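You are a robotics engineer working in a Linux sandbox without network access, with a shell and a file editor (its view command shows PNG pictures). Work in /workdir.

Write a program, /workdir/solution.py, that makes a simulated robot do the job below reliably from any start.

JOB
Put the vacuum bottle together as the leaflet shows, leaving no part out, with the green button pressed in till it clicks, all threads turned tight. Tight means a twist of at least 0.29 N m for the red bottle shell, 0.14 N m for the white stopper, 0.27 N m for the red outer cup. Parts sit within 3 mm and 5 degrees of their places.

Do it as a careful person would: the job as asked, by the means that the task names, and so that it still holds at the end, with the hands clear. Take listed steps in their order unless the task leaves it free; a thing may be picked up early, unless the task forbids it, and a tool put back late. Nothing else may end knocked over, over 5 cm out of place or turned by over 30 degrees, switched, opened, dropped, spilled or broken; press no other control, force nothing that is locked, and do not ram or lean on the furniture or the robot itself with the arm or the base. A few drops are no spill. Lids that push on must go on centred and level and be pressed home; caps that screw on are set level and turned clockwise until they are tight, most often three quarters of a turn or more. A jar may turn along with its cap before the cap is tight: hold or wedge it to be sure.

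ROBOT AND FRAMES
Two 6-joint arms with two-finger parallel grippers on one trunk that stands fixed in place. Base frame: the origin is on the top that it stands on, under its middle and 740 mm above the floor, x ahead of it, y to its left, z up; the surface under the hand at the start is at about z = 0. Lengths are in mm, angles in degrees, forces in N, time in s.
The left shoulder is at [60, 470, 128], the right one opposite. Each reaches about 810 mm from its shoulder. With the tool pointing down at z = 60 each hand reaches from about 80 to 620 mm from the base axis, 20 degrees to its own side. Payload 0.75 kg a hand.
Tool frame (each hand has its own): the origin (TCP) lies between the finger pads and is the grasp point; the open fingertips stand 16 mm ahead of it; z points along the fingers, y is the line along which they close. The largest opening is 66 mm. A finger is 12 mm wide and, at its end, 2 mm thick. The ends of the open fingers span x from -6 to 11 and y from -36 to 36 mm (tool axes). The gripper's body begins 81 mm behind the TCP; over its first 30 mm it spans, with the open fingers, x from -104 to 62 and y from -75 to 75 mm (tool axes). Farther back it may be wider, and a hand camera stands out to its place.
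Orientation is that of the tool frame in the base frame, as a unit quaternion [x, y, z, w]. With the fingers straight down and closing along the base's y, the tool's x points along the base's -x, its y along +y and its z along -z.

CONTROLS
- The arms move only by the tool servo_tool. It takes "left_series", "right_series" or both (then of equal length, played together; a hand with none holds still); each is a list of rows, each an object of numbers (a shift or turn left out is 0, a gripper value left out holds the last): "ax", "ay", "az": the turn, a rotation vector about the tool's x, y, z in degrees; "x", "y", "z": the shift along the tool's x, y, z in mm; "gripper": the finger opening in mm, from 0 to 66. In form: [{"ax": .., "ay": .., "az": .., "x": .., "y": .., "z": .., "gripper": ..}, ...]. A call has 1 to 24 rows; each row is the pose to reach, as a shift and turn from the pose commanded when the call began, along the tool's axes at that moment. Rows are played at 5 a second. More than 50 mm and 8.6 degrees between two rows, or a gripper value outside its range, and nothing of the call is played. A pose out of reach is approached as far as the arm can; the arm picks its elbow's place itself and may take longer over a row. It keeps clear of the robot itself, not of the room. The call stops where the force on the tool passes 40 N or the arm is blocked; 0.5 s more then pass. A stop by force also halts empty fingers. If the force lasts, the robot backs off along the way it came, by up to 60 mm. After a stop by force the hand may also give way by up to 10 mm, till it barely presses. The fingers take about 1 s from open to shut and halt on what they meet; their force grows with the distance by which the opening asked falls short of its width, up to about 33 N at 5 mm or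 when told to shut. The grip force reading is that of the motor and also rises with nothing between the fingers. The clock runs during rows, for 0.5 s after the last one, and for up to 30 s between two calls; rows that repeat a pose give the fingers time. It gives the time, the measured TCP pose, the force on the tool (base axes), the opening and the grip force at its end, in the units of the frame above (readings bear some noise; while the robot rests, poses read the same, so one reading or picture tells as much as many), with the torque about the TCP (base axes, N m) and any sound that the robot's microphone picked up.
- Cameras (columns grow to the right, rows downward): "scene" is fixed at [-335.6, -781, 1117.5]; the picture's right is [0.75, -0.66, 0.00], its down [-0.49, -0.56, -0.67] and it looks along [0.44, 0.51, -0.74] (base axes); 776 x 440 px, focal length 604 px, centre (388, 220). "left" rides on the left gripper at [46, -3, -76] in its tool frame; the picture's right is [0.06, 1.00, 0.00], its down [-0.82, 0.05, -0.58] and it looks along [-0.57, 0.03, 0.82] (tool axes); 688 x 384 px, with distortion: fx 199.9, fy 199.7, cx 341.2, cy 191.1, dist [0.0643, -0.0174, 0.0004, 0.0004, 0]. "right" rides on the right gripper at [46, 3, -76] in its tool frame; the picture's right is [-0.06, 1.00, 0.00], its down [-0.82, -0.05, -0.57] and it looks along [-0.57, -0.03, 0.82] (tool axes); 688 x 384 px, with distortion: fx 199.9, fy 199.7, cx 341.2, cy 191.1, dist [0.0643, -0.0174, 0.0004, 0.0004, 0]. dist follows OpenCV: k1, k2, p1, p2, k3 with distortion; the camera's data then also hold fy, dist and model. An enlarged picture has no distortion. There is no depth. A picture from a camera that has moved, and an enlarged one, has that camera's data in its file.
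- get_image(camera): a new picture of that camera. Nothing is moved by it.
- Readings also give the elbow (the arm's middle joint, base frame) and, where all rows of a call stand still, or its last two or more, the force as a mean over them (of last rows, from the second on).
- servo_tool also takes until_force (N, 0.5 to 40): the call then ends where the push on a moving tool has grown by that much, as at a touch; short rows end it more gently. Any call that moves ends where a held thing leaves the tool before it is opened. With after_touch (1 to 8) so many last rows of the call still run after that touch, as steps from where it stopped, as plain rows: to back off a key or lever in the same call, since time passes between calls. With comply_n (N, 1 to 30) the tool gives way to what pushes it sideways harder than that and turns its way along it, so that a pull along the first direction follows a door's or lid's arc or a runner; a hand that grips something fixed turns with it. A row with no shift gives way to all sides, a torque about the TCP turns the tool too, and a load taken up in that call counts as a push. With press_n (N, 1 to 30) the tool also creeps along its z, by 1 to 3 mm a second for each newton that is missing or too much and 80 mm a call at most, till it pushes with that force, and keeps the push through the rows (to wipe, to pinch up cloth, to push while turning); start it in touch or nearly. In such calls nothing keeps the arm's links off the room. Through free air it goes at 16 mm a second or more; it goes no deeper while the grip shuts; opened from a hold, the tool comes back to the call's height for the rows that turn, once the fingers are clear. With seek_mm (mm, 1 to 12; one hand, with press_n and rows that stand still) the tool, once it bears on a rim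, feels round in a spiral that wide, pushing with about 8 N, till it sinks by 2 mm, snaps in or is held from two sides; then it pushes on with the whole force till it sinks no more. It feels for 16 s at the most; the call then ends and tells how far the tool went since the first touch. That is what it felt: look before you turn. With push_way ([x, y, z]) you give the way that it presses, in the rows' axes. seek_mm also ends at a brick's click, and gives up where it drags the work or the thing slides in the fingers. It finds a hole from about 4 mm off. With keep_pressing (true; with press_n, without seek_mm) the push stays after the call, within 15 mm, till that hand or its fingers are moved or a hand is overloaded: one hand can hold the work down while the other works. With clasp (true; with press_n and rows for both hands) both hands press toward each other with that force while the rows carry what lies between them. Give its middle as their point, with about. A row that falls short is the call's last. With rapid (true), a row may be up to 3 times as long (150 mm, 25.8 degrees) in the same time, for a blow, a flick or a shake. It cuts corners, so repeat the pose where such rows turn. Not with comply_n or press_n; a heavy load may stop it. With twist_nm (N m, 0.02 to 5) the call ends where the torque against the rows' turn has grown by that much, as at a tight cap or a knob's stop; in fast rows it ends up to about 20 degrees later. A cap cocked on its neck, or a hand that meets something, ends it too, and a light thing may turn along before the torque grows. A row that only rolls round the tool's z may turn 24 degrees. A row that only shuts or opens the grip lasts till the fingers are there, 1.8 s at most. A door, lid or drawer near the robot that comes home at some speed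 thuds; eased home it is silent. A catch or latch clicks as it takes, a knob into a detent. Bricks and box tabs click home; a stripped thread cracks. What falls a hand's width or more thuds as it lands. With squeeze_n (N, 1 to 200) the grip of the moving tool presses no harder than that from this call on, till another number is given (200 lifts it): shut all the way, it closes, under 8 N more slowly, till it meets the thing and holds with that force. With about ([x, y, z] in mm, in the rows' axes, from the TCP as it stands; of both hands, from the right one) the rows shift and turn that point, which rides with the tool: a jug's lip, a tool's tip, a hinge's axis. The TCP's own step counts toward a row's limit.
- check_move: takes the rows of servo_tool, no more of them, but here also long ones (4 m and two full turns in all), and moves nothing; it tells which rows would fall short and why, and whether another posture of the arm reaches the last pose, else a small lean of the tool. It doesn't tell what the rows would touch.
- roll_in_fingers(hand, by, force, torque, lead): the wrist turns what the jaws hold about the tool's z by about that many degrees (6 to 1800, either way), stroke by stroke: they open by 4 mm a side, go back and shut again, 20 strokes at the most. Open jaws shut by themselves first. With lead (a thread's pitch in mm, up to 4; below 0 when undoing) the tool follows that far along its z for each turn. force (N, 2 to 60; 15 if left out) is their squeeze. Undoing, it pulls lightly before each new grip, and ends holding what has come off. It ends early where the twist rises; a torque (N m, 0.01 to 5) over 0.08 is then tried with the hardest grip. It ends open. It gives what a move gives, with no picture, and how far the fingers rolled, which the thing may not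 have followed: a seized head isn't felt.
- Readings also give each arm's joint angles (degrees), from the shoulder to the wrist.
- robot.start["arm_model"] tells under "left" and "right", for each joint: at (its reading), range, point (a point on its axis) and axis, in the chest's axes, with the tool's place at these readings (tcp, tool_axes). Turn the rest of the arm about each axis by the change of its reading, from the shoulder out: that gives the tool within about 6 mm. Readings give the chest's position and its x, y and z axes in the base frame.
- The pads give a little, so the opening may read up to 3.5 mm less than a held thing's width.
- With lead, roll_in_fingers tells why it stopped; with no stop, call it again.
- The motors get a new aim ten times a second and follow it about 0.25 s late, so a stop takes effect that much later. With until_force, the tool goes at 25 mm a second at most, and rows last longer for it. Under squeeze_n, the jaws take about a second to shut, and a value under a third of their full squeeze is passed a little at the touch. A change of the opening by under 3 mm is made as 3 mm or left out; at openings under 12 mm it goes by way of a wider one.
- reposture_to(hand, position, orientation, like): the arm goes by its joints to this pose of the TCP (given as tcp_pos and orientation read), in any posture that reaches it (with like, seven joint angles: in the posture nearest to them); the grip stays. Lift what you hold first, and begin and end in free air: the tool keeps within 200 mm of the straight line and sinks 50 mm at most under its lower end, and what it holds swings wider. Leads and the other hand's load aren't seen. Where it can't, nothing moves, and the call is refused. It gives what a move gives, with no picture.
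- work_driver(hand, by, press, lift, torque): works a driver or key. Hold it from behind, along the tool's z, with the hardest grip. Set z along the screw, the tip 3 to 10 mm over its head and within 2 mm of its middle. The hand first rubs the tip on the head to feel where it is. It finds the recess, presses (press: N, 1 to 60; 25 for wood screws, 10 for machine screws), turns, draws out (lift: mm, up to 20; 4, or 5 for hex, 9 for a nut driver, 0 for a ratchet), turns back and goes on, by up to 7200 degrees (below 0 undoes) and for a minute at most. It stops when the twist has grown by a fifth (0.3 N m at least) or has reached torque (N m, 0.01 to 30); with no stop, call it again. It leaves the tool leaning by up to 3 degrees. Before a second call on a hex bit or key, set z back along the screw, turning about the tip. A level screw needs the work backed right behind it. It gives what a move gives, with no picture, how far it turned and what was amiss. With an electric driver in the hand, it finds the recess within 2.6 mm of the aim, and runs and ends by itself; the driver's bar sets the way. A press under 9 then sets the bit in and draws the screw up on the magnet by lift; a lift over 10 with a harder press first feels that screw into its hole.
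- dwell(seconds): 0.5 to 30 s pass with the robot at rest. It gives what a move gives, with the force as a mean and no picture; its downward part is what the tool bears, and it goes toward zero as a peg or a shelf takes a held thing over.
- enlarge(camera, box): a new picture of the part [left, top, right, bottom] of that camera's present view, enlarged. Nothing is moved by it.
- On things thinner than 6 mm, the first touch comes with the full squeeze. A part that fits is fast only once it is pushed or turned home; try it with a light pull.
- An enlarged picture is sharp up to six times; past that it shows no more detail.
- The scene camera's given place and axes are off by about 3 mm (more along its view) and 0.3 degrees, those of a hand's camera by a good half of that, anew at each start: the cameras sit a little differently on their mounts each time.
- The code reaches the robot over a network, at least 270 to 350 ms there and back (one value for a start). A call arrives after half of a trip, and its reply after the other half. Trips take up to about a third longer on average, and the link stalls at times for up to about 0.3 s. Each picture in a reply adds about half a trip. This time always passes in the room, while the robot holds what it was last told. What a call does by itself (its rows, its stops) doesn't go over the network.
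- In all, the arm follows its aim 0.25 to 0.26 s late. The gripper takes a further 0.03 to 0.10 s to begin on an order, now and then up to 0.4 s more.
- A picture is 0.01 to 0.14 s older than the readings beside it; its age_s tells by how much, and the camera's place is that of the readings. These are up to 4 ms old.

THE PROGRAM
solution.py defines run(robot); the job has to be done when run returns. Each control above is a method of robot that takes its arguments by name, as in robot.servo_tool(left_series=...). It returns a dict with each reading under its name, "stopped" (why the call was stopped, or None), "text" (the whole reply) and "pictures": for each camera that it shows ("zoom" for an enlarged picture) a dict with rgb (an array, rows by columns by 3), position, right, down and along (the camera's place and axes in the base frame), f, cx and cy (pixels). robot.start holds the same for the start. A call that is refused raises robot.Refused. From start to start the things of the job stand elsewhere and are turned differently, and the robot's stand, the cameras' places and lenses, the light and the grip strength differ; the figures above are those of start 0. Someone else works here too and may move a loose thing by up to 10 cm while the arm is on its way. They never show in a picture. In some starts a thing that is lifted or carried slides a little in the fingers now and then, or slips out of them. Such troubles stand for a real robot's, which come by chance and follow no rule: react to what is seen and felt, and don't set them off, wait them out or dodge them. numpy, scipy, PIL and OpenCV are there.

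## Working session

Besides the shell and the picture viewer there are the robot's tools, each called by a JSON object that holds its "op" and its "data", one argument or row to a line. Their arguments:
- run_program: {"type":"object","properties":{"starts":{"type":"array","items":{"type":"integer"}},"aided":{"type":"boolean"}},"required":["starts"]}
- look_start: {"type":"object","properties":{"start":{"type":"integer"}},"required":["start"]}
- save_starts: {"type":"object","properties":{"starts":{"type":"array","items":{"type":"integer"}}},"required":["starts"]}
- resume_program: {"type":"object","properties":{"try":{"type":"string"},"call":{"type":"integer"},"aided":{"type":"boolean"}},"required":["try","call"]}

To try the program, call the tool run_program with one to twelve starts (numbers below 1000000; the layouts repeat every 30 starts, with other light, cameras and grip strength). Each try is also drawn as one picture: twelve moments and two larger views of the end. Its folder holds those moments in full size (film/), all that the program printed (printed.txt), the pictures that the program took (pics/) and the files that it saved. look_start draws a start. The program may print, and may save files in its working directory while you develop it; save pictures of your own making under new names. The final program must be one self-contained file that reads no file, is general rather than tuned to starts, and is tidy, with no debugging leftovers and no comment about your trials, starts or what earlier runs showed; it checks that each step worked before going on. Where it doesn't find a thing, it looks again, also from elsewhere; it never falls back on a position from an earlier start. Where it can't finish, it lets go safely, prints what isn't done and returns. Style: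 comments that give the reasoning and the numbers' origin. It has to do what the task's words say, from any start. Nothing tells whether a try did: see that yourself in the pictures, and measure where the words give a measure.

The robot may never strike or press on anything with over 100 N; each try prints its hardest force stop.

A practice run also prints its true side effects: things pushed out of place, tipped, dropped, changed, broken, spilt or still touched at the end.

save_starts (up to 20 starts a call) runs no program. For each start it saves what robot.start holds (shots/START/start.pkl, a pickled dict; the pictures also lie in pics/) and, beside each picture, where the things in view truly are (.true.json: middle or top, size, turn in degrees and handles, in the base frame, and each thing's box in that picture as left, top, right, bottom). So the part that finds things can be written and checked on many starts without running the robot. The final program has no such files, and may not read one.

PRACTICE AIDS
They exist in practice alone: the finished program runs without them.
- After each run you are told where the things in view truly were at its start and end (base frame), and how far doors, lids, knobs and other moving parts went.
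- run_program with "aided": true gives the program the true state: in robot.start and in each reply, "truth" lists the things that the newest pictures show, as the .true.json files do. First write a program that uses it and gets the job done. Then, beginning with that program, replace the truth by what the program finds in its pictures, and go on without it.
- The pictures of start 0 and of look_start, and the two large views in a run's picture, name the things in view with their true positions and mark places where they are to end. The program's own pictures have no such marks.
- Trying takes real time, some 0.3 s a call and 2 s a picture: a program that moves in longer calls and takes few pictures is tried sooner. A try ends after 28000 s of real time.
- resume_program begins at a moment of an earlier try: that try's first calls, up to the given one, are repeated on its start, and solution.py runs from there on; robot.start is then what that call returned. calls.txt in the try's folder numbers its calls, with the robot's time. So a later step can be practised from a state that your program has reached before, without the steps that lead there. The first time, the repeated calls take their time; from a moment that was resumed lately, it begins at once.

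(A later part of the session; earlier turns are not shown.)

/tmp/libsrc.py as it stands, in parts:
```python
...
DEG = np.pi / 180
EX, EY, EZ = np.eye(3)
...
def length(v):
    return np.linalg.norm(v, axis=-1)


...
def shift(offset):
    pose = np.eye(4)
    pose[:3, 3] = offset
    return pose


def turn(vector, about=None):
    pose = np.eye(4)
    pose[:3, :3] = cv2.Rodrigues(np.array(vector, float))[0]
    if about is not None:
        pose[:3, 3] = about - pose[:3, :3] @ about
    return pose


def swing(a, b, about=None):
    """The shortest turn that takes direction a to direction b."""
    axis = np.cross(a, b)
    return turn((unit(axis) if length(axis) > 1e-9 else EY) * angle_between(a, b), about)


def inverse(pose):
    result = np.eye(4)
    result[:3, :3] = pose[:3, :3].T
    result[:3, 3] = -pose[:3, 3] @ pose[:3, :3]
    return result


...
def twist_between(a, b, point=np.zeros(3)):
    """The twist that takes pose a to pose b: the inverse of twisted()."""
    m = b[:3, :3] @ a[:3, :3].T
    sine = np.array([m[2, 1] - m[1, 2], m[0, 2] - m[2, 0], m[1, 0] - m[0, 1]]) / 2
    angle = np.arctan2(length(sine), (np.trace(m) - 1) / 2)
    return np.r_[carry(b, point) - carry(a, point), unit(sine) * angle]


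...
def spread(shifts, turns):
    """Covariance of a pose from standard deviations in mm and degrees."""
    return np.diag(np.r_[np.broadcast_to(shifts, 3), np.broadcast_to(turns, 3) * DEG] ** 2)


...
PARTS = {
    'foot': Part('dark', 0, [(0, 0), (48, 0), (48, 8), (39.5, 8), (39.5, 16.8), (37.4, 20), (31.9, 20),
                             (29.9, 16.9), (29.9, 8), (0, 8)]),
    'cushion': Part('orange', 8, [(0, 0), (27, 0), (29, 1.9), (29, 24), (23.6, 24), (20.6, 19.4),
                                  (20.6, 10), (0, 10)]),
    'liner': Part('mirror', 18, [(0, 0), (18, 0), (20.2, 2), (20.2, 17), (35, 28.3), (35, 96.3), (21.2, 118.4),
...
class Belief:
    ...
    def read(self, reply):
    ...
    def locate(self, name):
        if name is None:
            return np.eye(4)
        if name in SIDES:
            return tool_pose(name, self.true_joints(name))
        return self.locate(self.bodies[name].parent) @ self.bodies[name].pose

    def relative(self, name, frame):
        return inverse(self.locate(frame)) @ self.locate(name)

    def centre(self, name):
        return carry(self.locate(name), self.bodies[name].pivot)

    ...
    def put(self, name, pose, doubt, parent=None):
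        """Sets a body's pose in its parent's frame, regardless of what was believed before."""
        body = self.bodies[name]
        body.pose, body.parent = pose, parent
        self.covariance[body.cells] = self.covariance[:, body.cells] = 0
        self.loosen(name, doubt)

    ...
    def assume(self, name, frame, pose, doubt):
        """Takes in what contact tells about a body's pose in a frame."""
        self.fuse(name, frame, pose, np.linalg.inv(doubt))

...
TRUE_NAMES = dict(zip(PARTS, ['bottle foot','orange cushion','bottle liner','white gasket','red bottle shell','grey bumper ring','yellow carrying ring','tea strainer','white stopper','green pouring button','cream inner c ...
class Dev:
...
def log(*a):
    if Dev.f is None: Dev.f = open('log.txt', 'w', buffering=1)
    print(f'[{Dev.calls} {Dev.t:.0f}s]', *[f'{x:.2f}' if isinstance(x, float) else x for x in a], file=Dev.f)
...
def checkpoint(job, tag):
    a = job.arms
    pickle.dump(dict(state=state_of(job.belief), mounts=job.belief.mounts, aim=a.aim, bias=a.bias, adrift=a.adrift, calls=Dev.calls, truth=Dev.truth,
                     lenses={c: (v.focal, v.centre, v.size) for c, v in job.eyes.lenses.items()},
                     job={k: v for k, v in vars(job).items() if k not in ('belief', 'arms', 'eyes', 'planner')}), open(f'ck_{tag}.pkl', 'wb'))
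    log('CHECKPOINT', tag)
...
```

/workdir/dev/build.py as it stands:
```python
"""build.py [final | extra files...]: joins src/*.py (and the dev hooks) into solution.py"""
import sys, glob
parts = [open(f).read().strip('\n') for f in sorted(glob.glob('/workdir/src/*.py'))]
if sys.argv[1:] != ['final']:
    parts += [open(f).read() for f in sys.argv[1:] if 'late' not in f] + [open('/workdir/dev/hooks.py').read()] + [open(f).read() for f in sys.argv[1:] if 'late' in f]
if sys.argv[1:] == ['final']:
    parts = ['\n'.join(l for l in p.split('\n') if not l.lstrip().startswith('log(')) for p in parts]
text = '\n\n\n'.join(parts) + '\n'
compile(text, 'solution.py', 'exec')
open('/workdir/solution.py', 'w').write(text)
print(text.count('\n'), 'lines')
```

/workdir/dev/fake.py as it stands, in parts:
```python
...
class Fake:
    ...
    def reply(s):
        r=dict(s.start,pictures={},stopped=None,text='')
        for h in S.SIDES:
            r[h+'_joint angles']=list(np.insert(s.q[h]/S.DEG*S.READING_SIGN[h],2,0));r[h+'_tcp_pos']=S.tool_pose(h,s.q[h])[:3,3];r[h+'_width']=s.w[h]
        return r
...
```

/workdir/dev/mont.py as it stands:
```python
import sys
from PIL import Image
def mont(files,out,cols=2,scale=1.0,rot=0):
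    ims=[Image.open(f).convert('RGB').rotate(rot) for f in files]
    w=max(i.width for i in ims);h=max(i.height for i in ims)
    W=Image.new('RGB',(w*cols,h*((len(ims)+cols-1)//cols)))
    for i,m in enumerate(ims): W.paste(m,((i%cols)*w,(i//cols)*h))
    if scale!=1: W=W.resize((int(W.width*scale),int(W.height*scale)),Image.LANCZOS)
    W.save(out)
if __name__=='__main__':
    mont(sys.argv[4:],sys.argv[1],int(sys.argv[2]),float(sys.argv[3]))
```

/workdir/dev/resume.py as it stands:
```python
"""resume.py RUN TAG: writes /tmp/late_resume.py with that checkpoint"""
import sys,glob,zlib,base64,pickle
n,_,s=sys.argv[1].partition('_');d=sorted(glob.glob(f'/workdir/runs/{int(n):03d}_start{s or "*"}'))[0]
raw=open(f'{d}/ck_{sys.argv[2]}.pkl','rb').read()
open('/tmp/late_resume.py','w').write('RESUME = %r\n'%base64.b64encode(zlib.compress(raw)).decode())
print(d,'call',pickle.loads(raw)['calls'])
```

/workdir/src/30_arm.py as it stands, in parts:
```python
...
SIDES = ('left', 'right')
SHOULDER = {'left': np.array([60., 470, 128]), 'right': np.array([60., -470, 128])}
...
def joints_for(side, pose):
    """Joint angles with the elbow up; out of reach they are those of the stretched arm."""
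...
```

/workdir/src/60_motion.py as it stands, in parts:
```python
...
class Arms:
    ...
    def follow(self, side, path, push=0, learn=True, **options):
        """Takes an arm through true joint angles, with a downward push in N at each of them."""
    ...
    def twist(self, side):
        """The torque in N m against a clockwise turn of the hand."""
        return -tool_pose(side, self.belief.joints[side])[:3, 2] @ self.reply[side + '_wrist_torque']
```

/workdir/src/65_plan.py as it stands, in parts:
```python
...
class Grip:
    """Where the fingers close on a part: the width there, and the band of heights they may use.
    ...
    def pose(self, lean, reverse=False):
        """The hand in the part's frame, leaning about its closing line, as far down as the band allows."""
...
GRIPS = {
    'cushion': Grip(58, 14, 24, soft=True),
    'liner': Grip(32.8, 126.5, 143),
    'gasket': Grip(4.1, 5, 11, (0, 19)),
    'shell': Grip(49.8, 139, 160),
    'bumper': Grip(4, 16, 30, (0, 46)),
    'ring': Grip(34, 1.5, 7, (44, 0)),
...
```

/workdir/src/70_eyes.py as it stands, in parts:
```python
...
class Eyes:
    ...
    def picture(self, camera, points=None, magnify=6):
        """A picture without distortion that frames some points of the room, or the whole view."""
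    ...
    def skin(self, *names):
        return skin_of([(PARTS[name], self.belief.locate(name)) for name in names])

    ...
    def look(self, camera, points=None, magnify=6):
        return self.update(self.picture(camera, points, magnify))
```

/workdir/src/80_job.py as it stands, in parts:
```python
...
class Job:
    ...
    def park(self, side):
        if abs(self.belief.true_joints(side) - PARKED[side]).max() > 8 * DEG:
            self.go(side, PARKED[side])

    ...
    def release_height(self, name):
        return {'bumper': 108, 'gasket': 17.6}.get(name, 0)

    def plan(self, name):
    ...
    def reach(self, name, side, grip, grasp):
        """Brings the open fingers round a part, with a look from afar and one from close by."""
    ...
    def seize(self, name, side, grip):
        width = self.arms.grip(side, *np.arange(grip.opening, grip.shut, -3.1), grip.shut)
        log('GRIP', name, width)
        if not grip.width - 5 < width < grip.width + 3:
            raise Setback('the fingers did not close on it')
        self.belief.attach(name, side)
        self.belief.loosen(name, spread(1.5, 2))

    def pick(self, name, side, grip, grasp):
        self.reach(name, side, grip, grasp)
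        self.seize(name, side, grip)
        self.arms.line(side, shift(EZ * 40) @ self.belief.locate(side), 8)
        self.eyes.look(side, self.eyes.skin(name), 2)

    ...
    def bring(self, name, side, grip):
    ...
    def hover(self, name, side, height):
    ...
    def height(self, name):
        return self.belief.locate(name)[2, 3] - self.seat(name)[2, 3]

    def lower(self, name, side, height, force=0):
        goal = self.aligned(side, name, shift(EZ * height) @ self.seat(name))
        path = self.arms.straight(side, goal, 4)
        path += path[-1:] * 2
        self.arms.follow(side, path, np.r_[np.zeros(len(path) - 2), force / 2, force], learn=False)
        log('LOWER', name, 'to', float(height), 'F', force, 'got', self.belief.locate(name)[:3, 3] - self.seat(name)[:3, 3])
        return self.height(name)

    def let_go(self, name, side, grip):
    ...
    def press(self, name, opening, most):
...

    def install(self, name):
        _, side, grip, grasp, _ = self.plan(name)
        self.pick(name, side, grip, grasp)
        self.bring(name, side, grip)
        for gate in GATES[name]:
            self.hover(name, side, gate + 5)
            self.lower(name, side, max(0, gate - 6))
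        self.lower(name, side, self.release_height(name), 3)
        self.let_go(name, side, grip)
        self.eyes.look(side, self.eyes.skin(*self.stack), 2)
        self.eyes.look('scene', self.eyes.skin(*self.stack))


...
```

```bash
cd /workdir && dev/P 19 "foot|shell" | cut -c1-150;  python3 dev/mont.py /tmp/a.png 3 0.55 $(ls runs/019*/v*.jpg | tail -9)
```

```text
[116 0s] HOVER shell 0.58
[120 212s] + shell q0.64 vis0.92 n343 sur0.5 jump [-0.5 0.8 -0.7] [ 0.2 -0.4 0.2] err[-0.3 -0.5 -0.4] tilt 0.5/1
[120 212s] + foot q0.88 vis0.24 n41 sur1.3 jump [ 0.3 -0.9 1.1] [ 0. 0. -0.1] err[0.3 0.3 0.2] tilt 0.1/0
[121 212s] + shell q0.74 vis0.96 n385 sur0.5 jump [-0.2 -0.3 -0.1] [ 0.1 -0.1 0.2] err[-0.3 -0.3 -0.2] tilt 0.5/1
[121 212s] + foot q0.81 vis0.71 n272 sur0.2 jump [-0.1 -0. 0.2] [-0. 0. -0.] err[0.3 0.3 0.2] tilt 0.1/0
[121 212s] MISS [ 2.06 1.2 -14.54] [ 0.39 -0.31 0. ] sd [0.52 0.44 0.51]
[127 220s] + shell q0.66 vis0.93 n447 sur1.0 jump [-0. 0. -0.1] [ 0.2 0. -0.2] err[-0.3 0.7 -0.4] tilt 0.1/0
[127 220s] + foot q0.83 vis0.15 n47 sur0.9 jump [ 0. -0.6 0.5] [-0. 0. -0.] err[0.3 0.2 0.3] tilt 0.1/0
[127 220s] MISS [-0.31 -0.57 -0.34] [-0.09 -0.1 0. ] sd [0.43 0.51 0.6 ]
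[128 225s] LOWER shell to 100.00 F 0 got [-0.39 -0.23 99.66]
[128 225s] MISS [ 0.39 0.23 -73.66] [-0.13 -0.17 0. ] sd [1.26 1.74 2.41]
[130 229s] + shell q0.67 vis0.93 n446 sur0.6 jump [-0. 0.1 -0.1] [-0. -0. -0.1] err[ 0.3 0. -1.4] tilt 0.2/0
[130 229s] - foot q0.87 vis0.10 n51 sur0.7 jump [ 1.5 -0.8 0.9] [0.1 0.3 0. ] err[0.3 0.2 0.3] tilt 0.1/0
[130 229s] MISS [-1.23 0.04 0.68] [-0.1 0.12 0. ] sd [1.1 0.71 1.11]
[132 231s] + shell q0.66 vis0.93 n446 sur0.3 jump [-0. 0.1 -0.1] [ 0. -0. -0.1] err[ 0.5 0.2 -0.8] tilt 0.4/1
[132 231s] - foot q0.91 vis0.10 n51 sur0.2 jump [ 0.3 -0.1 0.2] [ 0. 0. -0.] err[0.2 0.2 0.3] tilt 0.1/0
[132 231s] MISS [ 0.27 -0.33 0.03] [-0.22 -0.35 -0. ] sd [1.05 0.7 1.06]
[133 234s] LOWER shell to 10.00 F 0 got [-0.74 -0.92 9.92]
[134 235s] PUSH 4 sunk -4.79 off [-0.68 -0.22] F [-0.7, -1.6, 3.7]
[135 237s] PUSH 4 sunk -4.69 off [-0.82 -0.5 ] F [-0.7, 1.6, 8.4]
[136 237s] + shell q0.75 vis0.95 n517 sur1.5 jump [ 0.6 -1.1 -0.2] [ 0.8 -0.1 -0.6] err[-0. 0.1 -1. ] tilt 0.2/0
[136 237s] + foot q0.84 vis0.26 n174 sur1.0 jump [-0.2 -0.2 0.4] [-0. -0. 0.] err[0.2 0.3 0.3] tilt 0.1/0
[136 237s] HEIGHT 4.75
[140 242s] + shell q0.77 vis1.00 n302 sur0.9 jump [-1.1 0.9 0.6] [-1.1 -0.6 0.3] err[-0.6 -0.2 -0.6] tilt 0.4/0
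[140 242s] + foot q0.81 vis0.17 n45 sur1.4 jump [ 1.7 -1. 0.4] [ 0. 0. -0.1] err[-1.1 0.3 0.3] tilt 0.1/0
[142 248s] + shell q0.75 vis1.00 n541 sur0.8 jump [ 0.2 -0.3 0.2] [-0.1 0.1 0.2] err[ 0.1 0.3 -1. ] tilt 0.2/0
[142 248s] + foot q0.88 vis0.28 n184 sur2.5 jump [ 0.8 -0.8 0.8] [-0. 0. -0.] 
[142 248s] HEIGHT 4.74
[142 248s] CHECKPOINT screw
[142 248s] END cpu 2.61
```

View /tmp/a.png

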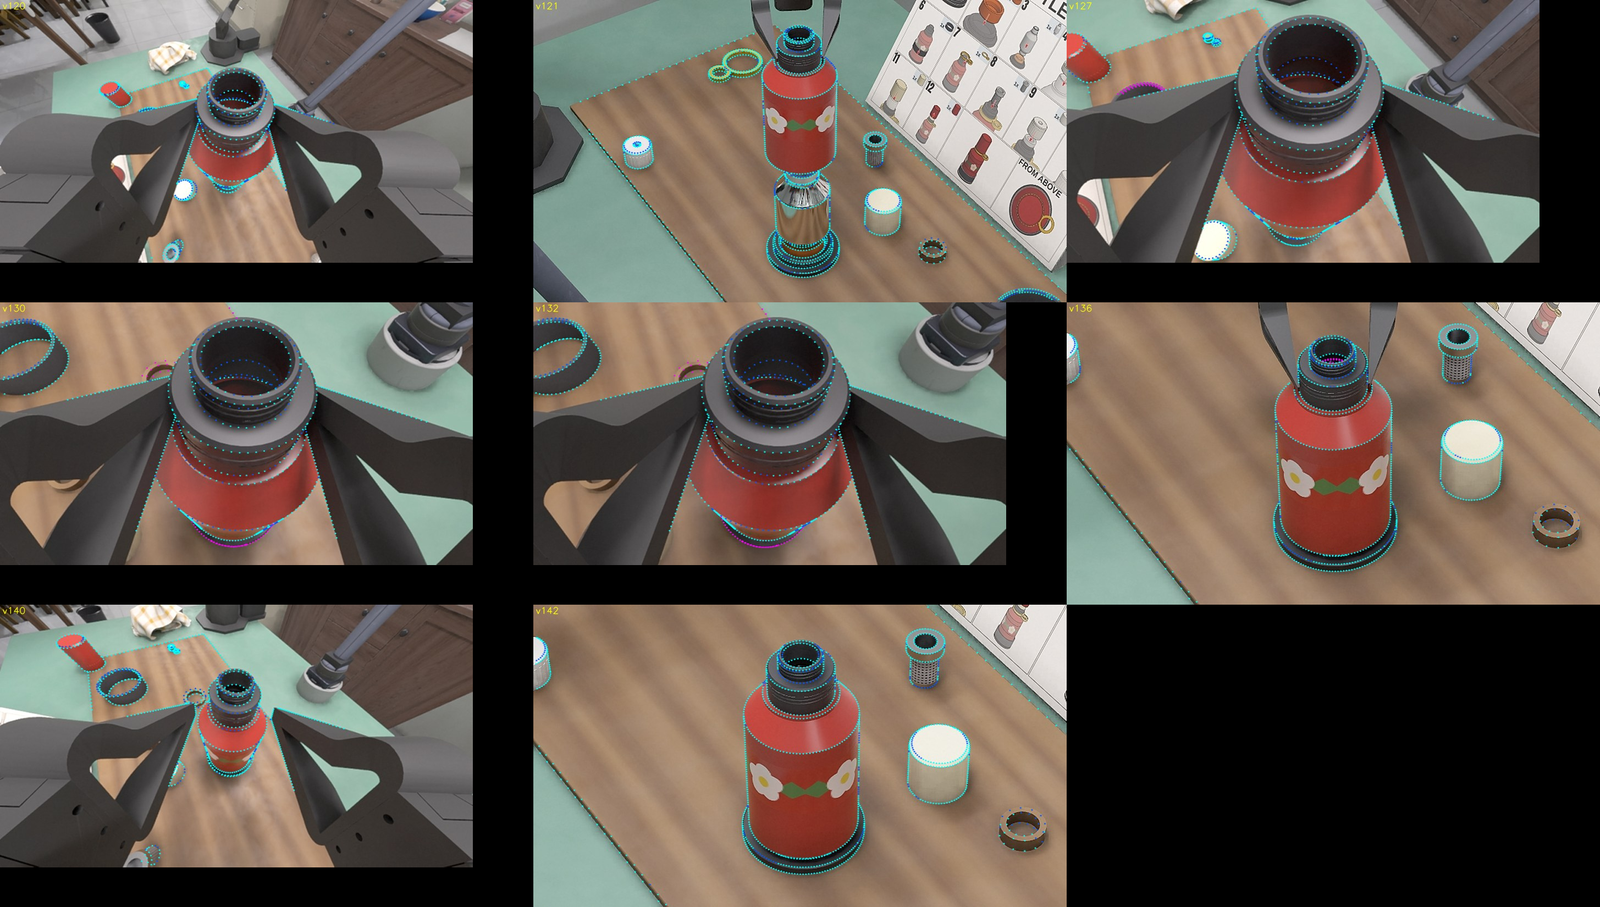

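```bash
cd /workdir && python3 - <<'E'
p='/workdir/src/80_job.py';s=open(p).read()
s=s.replace("    def install(self",'''    def take_from_above(self, name):
        """Grips a part on the stack with the tool along its axis and the wrist wound back."""
        belief, grip = self.belief, GRIPS[name]
        side = min(SIDES, key=lambda s: length(belief.centre('foot') - SHOULDER[s]))
        belief.assume(name, 'foot', shift(belief.relative(name, 'foot')[:3, 3]) @ self.levelled(belief.relative(name, 'foot')), spread(50, 1))
        part = belief.locate(name)
        spin = joints_for(side, part @ grip.pose(0))[5]
        grasp = turn(EZ * (spin + 160 * DEG)) @ grip.pose(0)
        self.reach(name, side, grip, grasp)
        self.seize(name, side, grip)
        return side

    def levelled(self, pose):
        return swing(pose[:3, 2], EZ) @ shift(-pose[:3, 3]) @ pose

    def install(self''')
open(p,'w').write(s)
E
cat > dev/x3.py <<'E'
def tr(job, *names):
    job.eyes.picture('scene', job.eyes.skin('foot', *names))
    return [(n, Dev.fresh[TRUE_NAMES[n]]['centre'], Dev.fresh[TRUE_NAMES[n]]['yaw']) for n in ('foot',) + names if TRUE_NAMES[n] in Dev.fresh]
def strokes(job, name, force, count, step=20, limit=0.5):
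    b, a = job.belief, job.arms
    for k in range(count):
        side = job.take_from_above(name)
        hand0 = b.locate(side); axis = b.locate(name)[:3, 3]; total = 0
        for i in range(320 // step):
            drop = shift(EZ * (b.locate(side)[2, 3] - hand0[2, 3] - .2))
            path = [joints_for(side, drop @ turn(-EZ * (total + step * f) * DEG, axis) @ hand0) for f in (.25, .5, .75, 1)]
            total += step
            st = a.follow(side, path, force, learn=False)
            log('TURN', total, 'h', job.height(name), 'M', a.twist(side), 'lag', (a.aim[side] - b.joints[side])[5] / DEG, 'F', a.reply[side + '_force'], st or '', tr(job, name) if i % 4 == 3 or a.twist(side) > .2 else '')
            if a.twist(side) > limit or st: break
        job.let_go(name, side, GRIPS[name])
        if i < 320 // step - 1: break
def experiment(job):
    strokes(job, 'shell', 10, 3)
    job.park('left')
    job.eyes.look('scene', job.eyes.skin('shell', 'foot'))
    log('HEIGHT', job.height('shell'))
    checkpoint(job, 'bumper')
E
python3 dev/resume.py 19 screw; python3 dev/build.py dev/x3.py /tmp/late_resume.py
```

```text
/workdir/runs/019_start7 call 142
1482 lines
```

{"op": "resume_program", "data": {
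  "try": "runs/019_start7",
  "call": 142,
  "aided": true
}}

```text
start 7: the program ran to its end; ended at 406 s after 88 calls; force stops 0; side effects: none; picture: runs/020_start7/film.png
truly, at the start (base frame, mm): orange cushion middle [208.0, 52.0, 20.0], turned 93.0 degrees; bottle liner middle [318.0, -110.0, 81.0], turned -90.0 degrees; white gasket middle [230.0, -268.0, 14.0], turned 5.0 degrees; grey bumper ring middle [464.0, -214.0, 23.0], turned 149.0 degrees; yellow carrying ring middle [433.0, 446.0, 12.0], turned -175.0 degrees; tea strainer middle [489.0, 149.0, 30.0], turned -81.0 degrees; cream inner cup middle [426.0, 43.0, 30.0], turned 99.0 degrees; red bottle shell middle [343.0, 223.0, 51.0], turned -5.0 degrees; white stopper middle [210.0, 342.0, 23.0], turned 178.0 degrees; green pouring button middle [309.0, -335.0, 15.0], turned 61.0 degrees; red outer cup middle [531.0, -359.0, 41.0], turned -68.0 degrees; bottle foot middle [308.0, 60.0, 18.0], turned -90.0 degrees; bottle work board middle [363.0, 60.0, 10.0], turned -90.0 degrees; leaflet middle [656.0, 60.0, 133.0], turned -90.0 degrees
truly, at the end (base frame, mm): orange cushion middle [306.0, 63.0, 28.0], turned 54.0 degrees; bottle liner middle [306.0, 62.0, 98.0], turned -95.0 degrees; grey bumper ring middle [464.0, -214.0, 23.0], turned 149.0 degrees; yellow carrying ring middle [433.0, 446.0, 12.0], turned -175.0 degrees; tea strainer middle [489.0, 149.0, 30.0], turned -81.0 degrees; cream inner cup middle [426.0, 43.0, 30.0], turned 99.0 degrees; red bottle shell middle [306.0, 63.0, 102.0], turned 58.0 degrees; white stopper middle [210.0, 342.0, 23.0], turned 178.0 degrees; red outer cup middle [531.0, -359.0, 41.0], turned -68.0 degrees; yellow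 teacloth middle [307.0, -504.0, 26.0], its own corners [[310.0, -473.0, 1.0], [400.0, -546.0, 1.0], [336.0, -447.0, 1.0], [192.0, -516.0, 1.0]], 17% lying open
```

```bash
cd /workdir && dev/L 20 | cut -c1-170
```

```text
[150 264s] GRIP shell 49.20
[151 266s] TURN 20 h 3.57 M 0.09 lag 0.34 F [1.7, -1.9, 15.0]  
[152 268s] TURN 40 h 1.72 M 0.13 lag 0.22 F [2.6, -1.2, 16.0]  
[153 270s] TURN 60 h 1.61 M 0.07 lag 0.29 F [1.9, -1.7, 16.8]  
[155 272s] TURN 80 h 1.62 M 0.13 lag 0.22 F [0.7, -0.4, 15.7]  [('foot', [308.0, 60.0, 18.0], -91.0), ('shell', [308.0, 60.0, 108.0], -16.0)]
[156 274s] TURN 100 h 1.34 M 0.11 lag 0.32 F [0.4, -0.8, 16.2]  
[157 276s] TURN 120 h 1.34 M 0.09 lag 0.38 F [0.3, -0.9, 16.3]  
[158 278s] TURN 140 h 1.15 M 0.09 lag 0.41 F [0.4, -0.4, 14.7]  
[160 280s] TURN 160 h 0.84 M 0.12 lag 0.51 F [0.4, -2.2, 15.3]  [('foot', [307.0, 60.0, 18.0], -93.0), ('shell', [307.0, 61.0, 107.0], -96.0)]
[161 282s] TURN 180 h 0.57 M 0.10 lag 0.41 F [0.3, -1.4, 15.4]  
[162 284s] TURN 200 h 0.46 M 0.12 lag 0.20 F [0.0, -1.9, 17.0]  
[163 286s] TURN 220 h 0.36 M 0.14 lag 0.21 F [-1.6, -2.2, 16.1]  
[165 287s] TURN 240 h 0.05 M 0.08 lag 0.44 F [-0.4, 0.6, 17.1]  [('foot', [307.0, 61.0, 18.0], -93.0), ('shell', [307.0, 60.0, 106.0], -175.0)]
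[166 290s] TURN 260 h 0.05 M 0.09 lag 0.41 F [-1.7, 0.4, 16.0]  
[167 292s] TURN 280 h 0.02 M 0.12 lag 0.51 F [-2.4, 1.2, 15.2]  
[168 294s] TURN 300 h -0.28 M 0.12 lag 0.25 F [-1.8, 2.9, 15.6]  
[170 295s] TURN 320 h -0.29 M 0.12 lag 0.32 F [-0.1, 0.4, 17.5]  [('foot', [308.0, 60.0, 18.0], -94.0), ('shell', [308.0, 60.0, 105.0], 105.0)]
[182 323s] GRIP shell 49.20
[183 325s] TURN 20 h 2.91 M 0.10 lag 0.52 F [-0.5, -1.4, 16.9]  
[184 327s] TURN 40 h 2.75 M 0.09 lag 0.48 F [1.4, -2.0, 15.9]  
[185 328s] TURN 60 h 2.59 M 0.13 lag 0.46 F [-0.5, -1.6, 13.8]  
[187 330s] TURN 80 h 2.51 M 0.10 lag 0.34 F [1.0, -2.5, 15.0]  [('foot', [308.0, 60.0, 18.0], -94.0), ('shell', [308.0, 60.0, 105.0], 25.0)]
[188 333s] TURN 100 h 2.40 M 0.06 lag 0.25 F [2.3, -3.3, 17.2]  
[189 334s] TURN 120 h 2.20 M 0.08 lag 0.47 F [1.9, -4.6, 17.9]  
[190 336s] TURN 140 h 2.12 M 0.12 lag 0.41 F [0.2, -1.2, 16.0]  
[192 338s] TURN 160 h 1.95 M 0.11 lag 0.55 F [1.3, -2.0, 14.6]  [('foot', [307.0, 61.0, 18.0], -94.0), ('shell', [307.0, 61.0, 104.0], -55.0)]
[193 340s] TURN 180 h 1.51 M 0.05 lag 0.40 F [2.0, -3.2, 17.1]  
[194 342s] TURN 200 h 1.33 M 0.09 lag 0.75 F [0.6, -2.3, 16.1]  
[195 344s] TURN 220 h 1.27 M 0.16 lag 0.39 F [1.5, -2.8, 16.6]  
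[197 346s] TURN 240 h 1.07 M 0.09 lag 0.52 F [0.6, -1.2, 15.5]  [('foot', [307.0, 61.0, 18.0], -95.0), ('shell', [307.0, 61.0, 103.0], -135.0)]
[198 348s] TURN 260 h 0.99 M 0.11 lag 0.53 F [-0.2, -0.4, 16.3]  
[199 350s] TURN 280 h 0.77 M 0.11 lag 0.52 F [0.4, -1.1, 15.0]  
[200 352s] TURN 300 h 0.50 M 0.11 lag 0.60 F [0.3, -1.4, 14.3]  
[202 354s] TURN 320 h 0.46 M 0.13 lag 0.56 F [0.2, 0.2, 16.3]  [('foot', [307.0, 61.0, 18.0], -95.0), ('shell', [307.0, 61.0, 103.0], 145.0)]
[218 386s] GRIP shell 49.20
[219 388s] TURN 20 h -0.31 M 0.10 lag 0.22 F [0.7, -1.2, 15.9]  
[220 390s] TURN 40 h -0.33 M 0.06 lag 0.48 F [0.6, 0.0, 15.7]  
[221 392s] TURN 60 h -0.54 M 0.10 lag 0.22 F [1.5, -2.5, 14.6]  
[223 394s] TURN 80 h -3.23 M 0.26 lag 0.85 F [0.5, -1.3, 11.8]  [('foot', [306.0, 63.0, 18.0], -96.0), ('shell', [306.0, 63.0, 102.0], 71.0)]
[225 396s] TURN 100 h -4.52 M 0.54 lag 1.15 F [0.3, -0.8, 13.4]  [('foot', [306.0, 63.0, 18.0], -96.0), ('shell', [306.0, 63.0, 102.0], 58.0)]
[230 406s] HEIGHT -2.25
[230 406s] CHECKPOINT bumper
[230 406s] END cpu 2.94
```

```bash
cd /workdir
cat > dev/x3.py <<'E'
def tr(job, *names):
    job.eyes.picture('scene', job.eyes.skin('foot', *names))
    return [(n, Dev.fresh[TRUE_NAMES[n]]['centre'], Dev.fresh[TRUE_NAMES[n]]['yaw'], Dev.fresh[TRUE_NAMES[n]]['tilt']) for n in ('foot',) + names if TRUE_NAMES[n] in Dev.fresh]
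def experiment(job):
    job.belief.put('shell', shift(EZ * 8), spread(.5, .3), 'foot')
    name = 'bumper'
    _, side, grip, grasp, _ = job.plan(name)
    job.pick(name, side, grip, grasp)
    log('INHAND', twist_between(inverse(grasp), job.belief.relative(name, side), PARTS[name].centre) / np.repeat([1, DEG], 3))
    job.bring(name, side, grip)
    job.hover(name, side, 170)
    job.hover(name, side, 124)
    checkpoint(job, 'over')
    job.lower(name, side, 105)
    job.eyes.look(side)
    job.let_go(name, side, grip)
    job.park(side)
    log(tr(job, 'bumper'))
    checkpoint(job, 'ring')
E
python3 dev/resume.py 20 bumper; python3 dev/build.py dev/x3.py /tmp/late_resume.py
```

```text
/workdir/runs/020_start7 call 230
1478 lines
```

{"op": "resume_program", "data": {
  "try": "runs/020_start7",
  "call": 230,
  "aided": true
}}

```text
start 7: the program ran to its end; ended at 428 s after 12 calls; force stops 0; side effects: tea flask band is still touched; picture: runs/021_start7/film.png
truly, at the start (base frame, mm): orange cushion middle [208.0, 52.0, 20.0], turned 93.0 degrees; bottle liner middle [318.0, -110.0, 81.0], turned -90.0 degrees; white gasket middle [230.0, -268.0, 14.0], turned 5.0 degrees; grey bumper ring middle [464.0, -214.0, 23.0], turned 149.0 degrees; yellow carrying ring middle [433.0, 446.0, 12.0], turned -175.0 degrees; tea strainer middle [489.0, 149.0, 30.0], turned -81.0 degrees; cream inner cup middle [426.0, 43.0, 30.0], turned 99.0 degrees; red bottle shell middle [343.0, 223.0, 51.0], turned -5.0 degrees; white stopper middle [210.0, 342.0, 23.0], turned 178.0 degrees; green pouring button middle [309.0, -335.0, 15.0], turned 61.0 degrees; red outer cup middle [531.0, -359.0, 41.0], turned -68.0 degrees; bottle foot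 middle [308.0, 60.0, 18.0], turned -90.0 degrees; bottle work board middle [363.0, 60.0, 10.0], turned -90.0 degrees; leaflet middle [656.0, 60.0, 133.0], turned -90.0 degrees
truly, at the end (base frame, mm): grey bumper ring middle [461.0, -214.0, 64.0], turned 146.0 degrees; yellow carrying ring middle [433.0, 446.0, 12.0], turned -175.0 degrees; tea strainer middle [489.0, 149.0, 30.0], turned -81.0 degrees; cream inner cup middle [426.0, 43.0, 30.0], turned 99.0 degrees; red bottle shell middle [306.0, 63.0, 102.0], turned 58.0 degrees; white stopper middle [210.0, 342.0, 23.0], turned 178.0 degrees; green pouring button middle [309.0, -335.0, 15.0], turned 61.0 degrees; red outer cup middle [531.0, -359.0, 41.0], turned -68.0 degrees; bottle work board middle [363.0, 60.0, 10.0], turned -90.0 degrees; bottle foot middle [306.0, 63.0, 18.0], turned -96.0 degrees; leaflet middle [656.0, 60.0, 133.0], turned -90.0 degrees; yellow teacloth middle [307.0, -504.0, 26.0], its own corners [[310.0, -473.0, 1.0], [400.0, -546.0, 1.0], [336.0, -447.0, 1.0], [192.0, -516.0, 1.0]], 17% lying open
                            ~~~~~~~~~~~~~~~~~~~~~~~~~~^~~~~~~
ValueError: matmul: Input operand 1 does not have enough dimensions (has 0, gufunc core with signature (n?,k),(k,m?)->(n?,m?) requires 1)
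```

```bash
cd /workdir && dev/P 21 "bumper" | cut -c1-170;  python3 dev/mont.py /tmp/a.png 3 0.55 $(ls runs/021*/v*.jpg | tail -5) $(ls runs/021*/pics/*.png | tail -1)
```

```text
[230 0s] PLAN bumper 1.44 ('right',) (-30,)
[233 414s] + bumper q0.86 vis0.84 n302 sur0.2 jump [-0. 0. -0.] [-0.1 -0.1 -0.1] err[ 0.7 -0.8 -0.1] tilt 0.2/0
[235 416s] + bumper q0.83 vis0.79 n636 sur0.5 jump [-0. 0.1 -0.4] [ 0.1 -0. 0. ] err[ 0.7 -0.8 -0.1] tilt 0.2/0
[240 426s] GRIP bumper 3.20
[242 428s] + bumper q0.82 vis0.60 n554 sur1.9 jump [ 0.9 0.2 -3.3] [ 0. -0.5 -1.1] err[ 1. -1.1 -0. ] tilt 1.2/1
[242 428s] INHAND [ 0.8 0.02 -2.49 0.76 -0.11 -1.41]
[242 428s] HOVER bumper inf
[242 428s] Traceback (most recent call last):
 File "solution.py", line 1469, in run
 try: experiment(resumed(robot)) if 'RESUME' in globals() else _run(robot)
 ~~~~~~~~~~^^^^^^^^^^^^^^^^
 File "solution.py", line 1364, in experiment
 job.bring(name, side, grip)
 ~~~~~~~~~^^^^^^^^^^^^^^^^^^
 File "solution.py", line 1234, in bring
 self.go(side, joints_for(side, shift(EZ * rise) @ target @ grasp), held=name)
 ~~~~~~~~~~~~~~~~~~~~~~~~~~^~~~~~~
ValueError: matmul: Input operand 1 does not have enough dimensions (has 0, gufunc core with signature (n?,k),(k,m?)->(n?,m?) requires 1)

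[242 428s] END cpu 1.76
```

View /tmp/a.png

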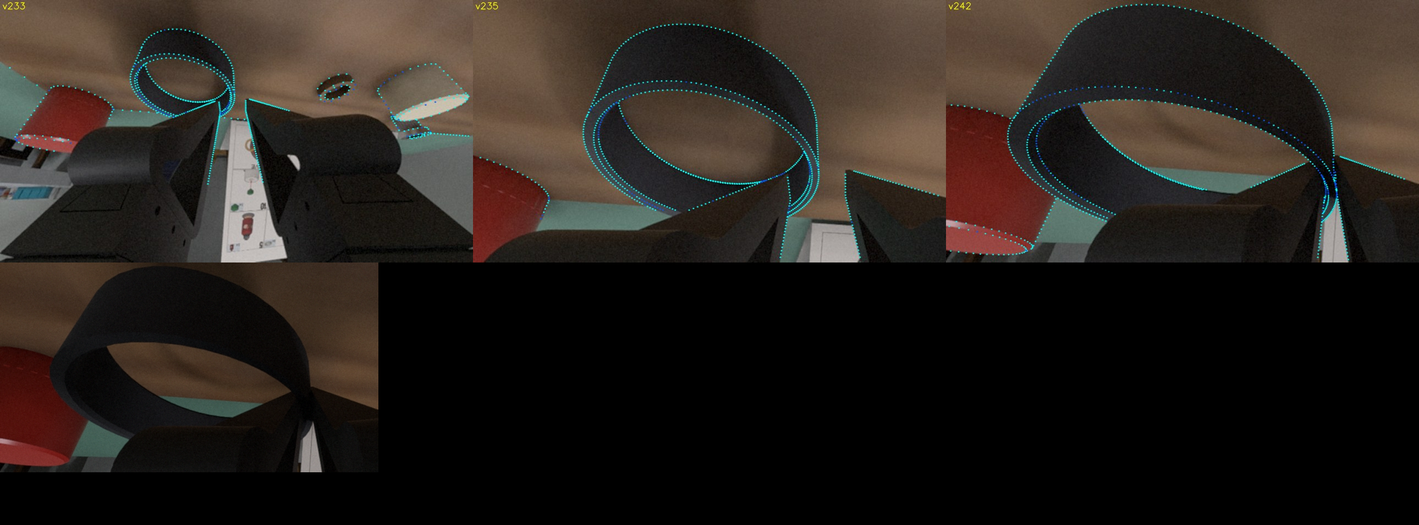

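```bash
cd /workdir && ls runs | tail -3 && python3 - <<'E'
p='/workdir/src/80_job.py';s=open(p).read()
s=s.replace("return {'bumper': 108, 'gasket': 17.6}.get(name, 0)","return {'bumper': 112, 'gasket': 17.6}.get(name, 0)")
open(p,'w').write(s)
p='/workdir/src/65_plan.py';s=open(p).read()
s=s.replace("'bumper': Grip(4, 16, 30, (0, 46))","'bumper': Grip(4, 20, 30, (0, 46))")
open(p,'w').write(s)
E
python3 dev/resume.py 20 bumper; python3 dev/build.py dev/x3.py /tmp/late_resume.py
```

```text
019_start7
020_start7
021_start7
/workdir/runs/020_start7 call 230
1478 lines
```

{"op": "resume_program", "data": {
  "try": "runs/020_start7",
  "call": 230,
  "aided": true
}}

```text
start 7: the program ran to its end; ended at 469 s after 35 calls; force stops 0; side effects: none; picture: runs/022_start7/film.png
truly, at the start (base frame, mm): orange cushion middle [208.0, 52.0, 20.0], turned 93.0 degrees; bottle liner middle [318.0, -110.0, 81.0], turned -90.0 degrees; white gasket middle [230.0, -268.0, 14.0], turned 5.0 degrees; grey bumper ring middle [464.0, -214.0, 23.0], turned 149.0 degrees; yellow carrying ring middle [433.0, 446.0, 12.0], turned -175.0 degrees; tea strainer middle [489.0, 149.0, 30.0], turned -81.0 degrees; cream inner cup middle [426.0, 43.0, 30.0], turned 99.0 degrees; red bottle shell middle [343.0, 223.0, 51.0], turned -5.0 degrees; white stopper middle [210.0, 342.0, 23.0], turned 178.0 degrees; green pouring button middle [309.0, -335.0, 15.0], turned 61.0 degrees; red outer cup middle [531.0, -359.0, 41.0], turned -68.0 degrees; bottle foot middle [308.0, 60.0, 18.0], turned -90.0 degrees; bottle work board middle [363.0, 60.0, 10.0], turned -90.0 degrees; leaflet middle [656.0, 60.0, 133.0], turned -90.0 degrees
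truly, at the end (base frame, mm): bottle liner middle [306.0, 62.0, 98.0], turned -95.0 degrees; grey bumper ring middle [307.0, 62.0, 31.0], turned -153.0 degrees; yellow carrying ring middle [433.0, 446.0, 12.0], turned -175.0 degrees; tea strainer middle [489.0, 149.0, 30.0], turned -81.0 degrees; cream inner cup middle [426.0, 43.0, 30.0], turned 99.0 degrees; red bottle shell middle [306.0, 63.0, 102.0], turned 58.0 degrees; white stopper middle [210.0, 342.0, 23.0], turned 178.0 degrees; red outer cup middle [531.0, -359.0, 41.0], turned -68.0 degrees; yellow teacloth middle [307.0, -504.0, 26.0], its own corners [[310.0, -473.0, 1.0], [400.0, -546.0, 1.0], [336.0, -447.0, 1.0], [192.0, -516.0, 1.0]], 17% lying open
```

```bash
cd /workdir && d=$(ls -d runs/* | tail -1); n=$(basename $d | cut -c1-3 | sed 's/^0*//'); dev/P $n "bumper" | cut -c1-170;  python3 dev/mont.py /tmp/a.png 3 0.55 $(ls $d/v*.jpg | tail -5) $(ls $d/pics/*.png | tail -1)
```

```text
[230 0s] PLAN bumper 1.36 ('right',) (-30,)
[233 414s] + bumper q0.83 vis0.85 n300 sur0.4 jump [-0. 0. -0.3] [-0. -0.1 -0.1] err[ 0.7 -0.8 -0.1] tilt 0.2/0
[235 416s] + bumper q0.83 vis0.83 n669 sur0.4 jump [ 0. 0.1 -0.3] [ 0.1 -0. 0. ] err[ 0.6 -0.8 -0.1] tilt 0.2/0
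[240 426s] GRIP bumper 2.80
[242 428s] + bumper q0.83 vis0.63 n588 sur1.7 jump [ 1.3 -0.7 -3. ] [ 0. -0. 0.] err[ 1.7 -0.6 0.3] tilt 0.4/0
[242 428s] INHAND [ 1.82 0.19 -0.79 -0.12 -0.16 -0.58]
[242 428s] HOVER bumper 0.22
[244 434s] + bumper q0.82 vis0.64 n313 sur0.2 jump [-0.1 -0.1 0.2] [-0.1 -0.1 -0.2] err[0.2 0.7 1.1] tilt 0.5/0
[245 434s] MISS [ 0.49 -2.67 -25.76] [-0.23 0.53 -0. ] sd [0.38 0.46 0.46]
[247 437s] + bumper q0.80 vis0.64 n528 sur0.7 jump [ 0. -0. -0.1] [0.1 0.1 0.2] err[ 0.3 -0.2 0.6] tilt 0.2/0
[247 437s] MISS [-0.66 -0.79 -1.25] [-0.08 -0.14 -0. ] sd [0.33 0.35 0.3 ]
[251 442s] + bumper q0.81 vis0.64 n529 sur0.2 jump [ 0. 0. -0.] [0. 0. 0.1] err[-0.3 0.4 0.2] tilt 0.3/1
[251 442s] MISS [-0.07 -0.36 -0.85] [-0.02 -0.33 0. ] sd [0.31 0.33 0.27]
[251 442s] MISS [ -0.07 -0.36 -46.85] [-0.02 -0.33 0. ] sd [0.31 0.33 0.27]
[256 449s] + bumper q0.78 vis0.53 n414 sur0.3 jump [ 0. 0. -0.] [0. 0.1 0.1] err[0. 0.6 0.5] tilt 0.3/1
[256 449s] MISS [ 0.65 -0.54 0.79] [-0.06 -0.29 0. ] sd [0.28 0.32 0.29]
[257 451s] CHECKPOINT over
[258 454s] LOWER bumper to 105.00 F 0 got [ -0.02 0.17 104.88]
[259 454s] + bumper q0.81 vis0.48 n235 sur0.5 jump [0. 0. 0.1] [0.1 0.2 0. ] err[ 0.5 0.6 -0.1] tilt 0.1/0
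[265 468s] [('bumper', [307.0, 62.0, 31.0], -153.0, 0)]
[265 468s] CHECKPOINT ring
[265 468s] END cpu 3.77
```

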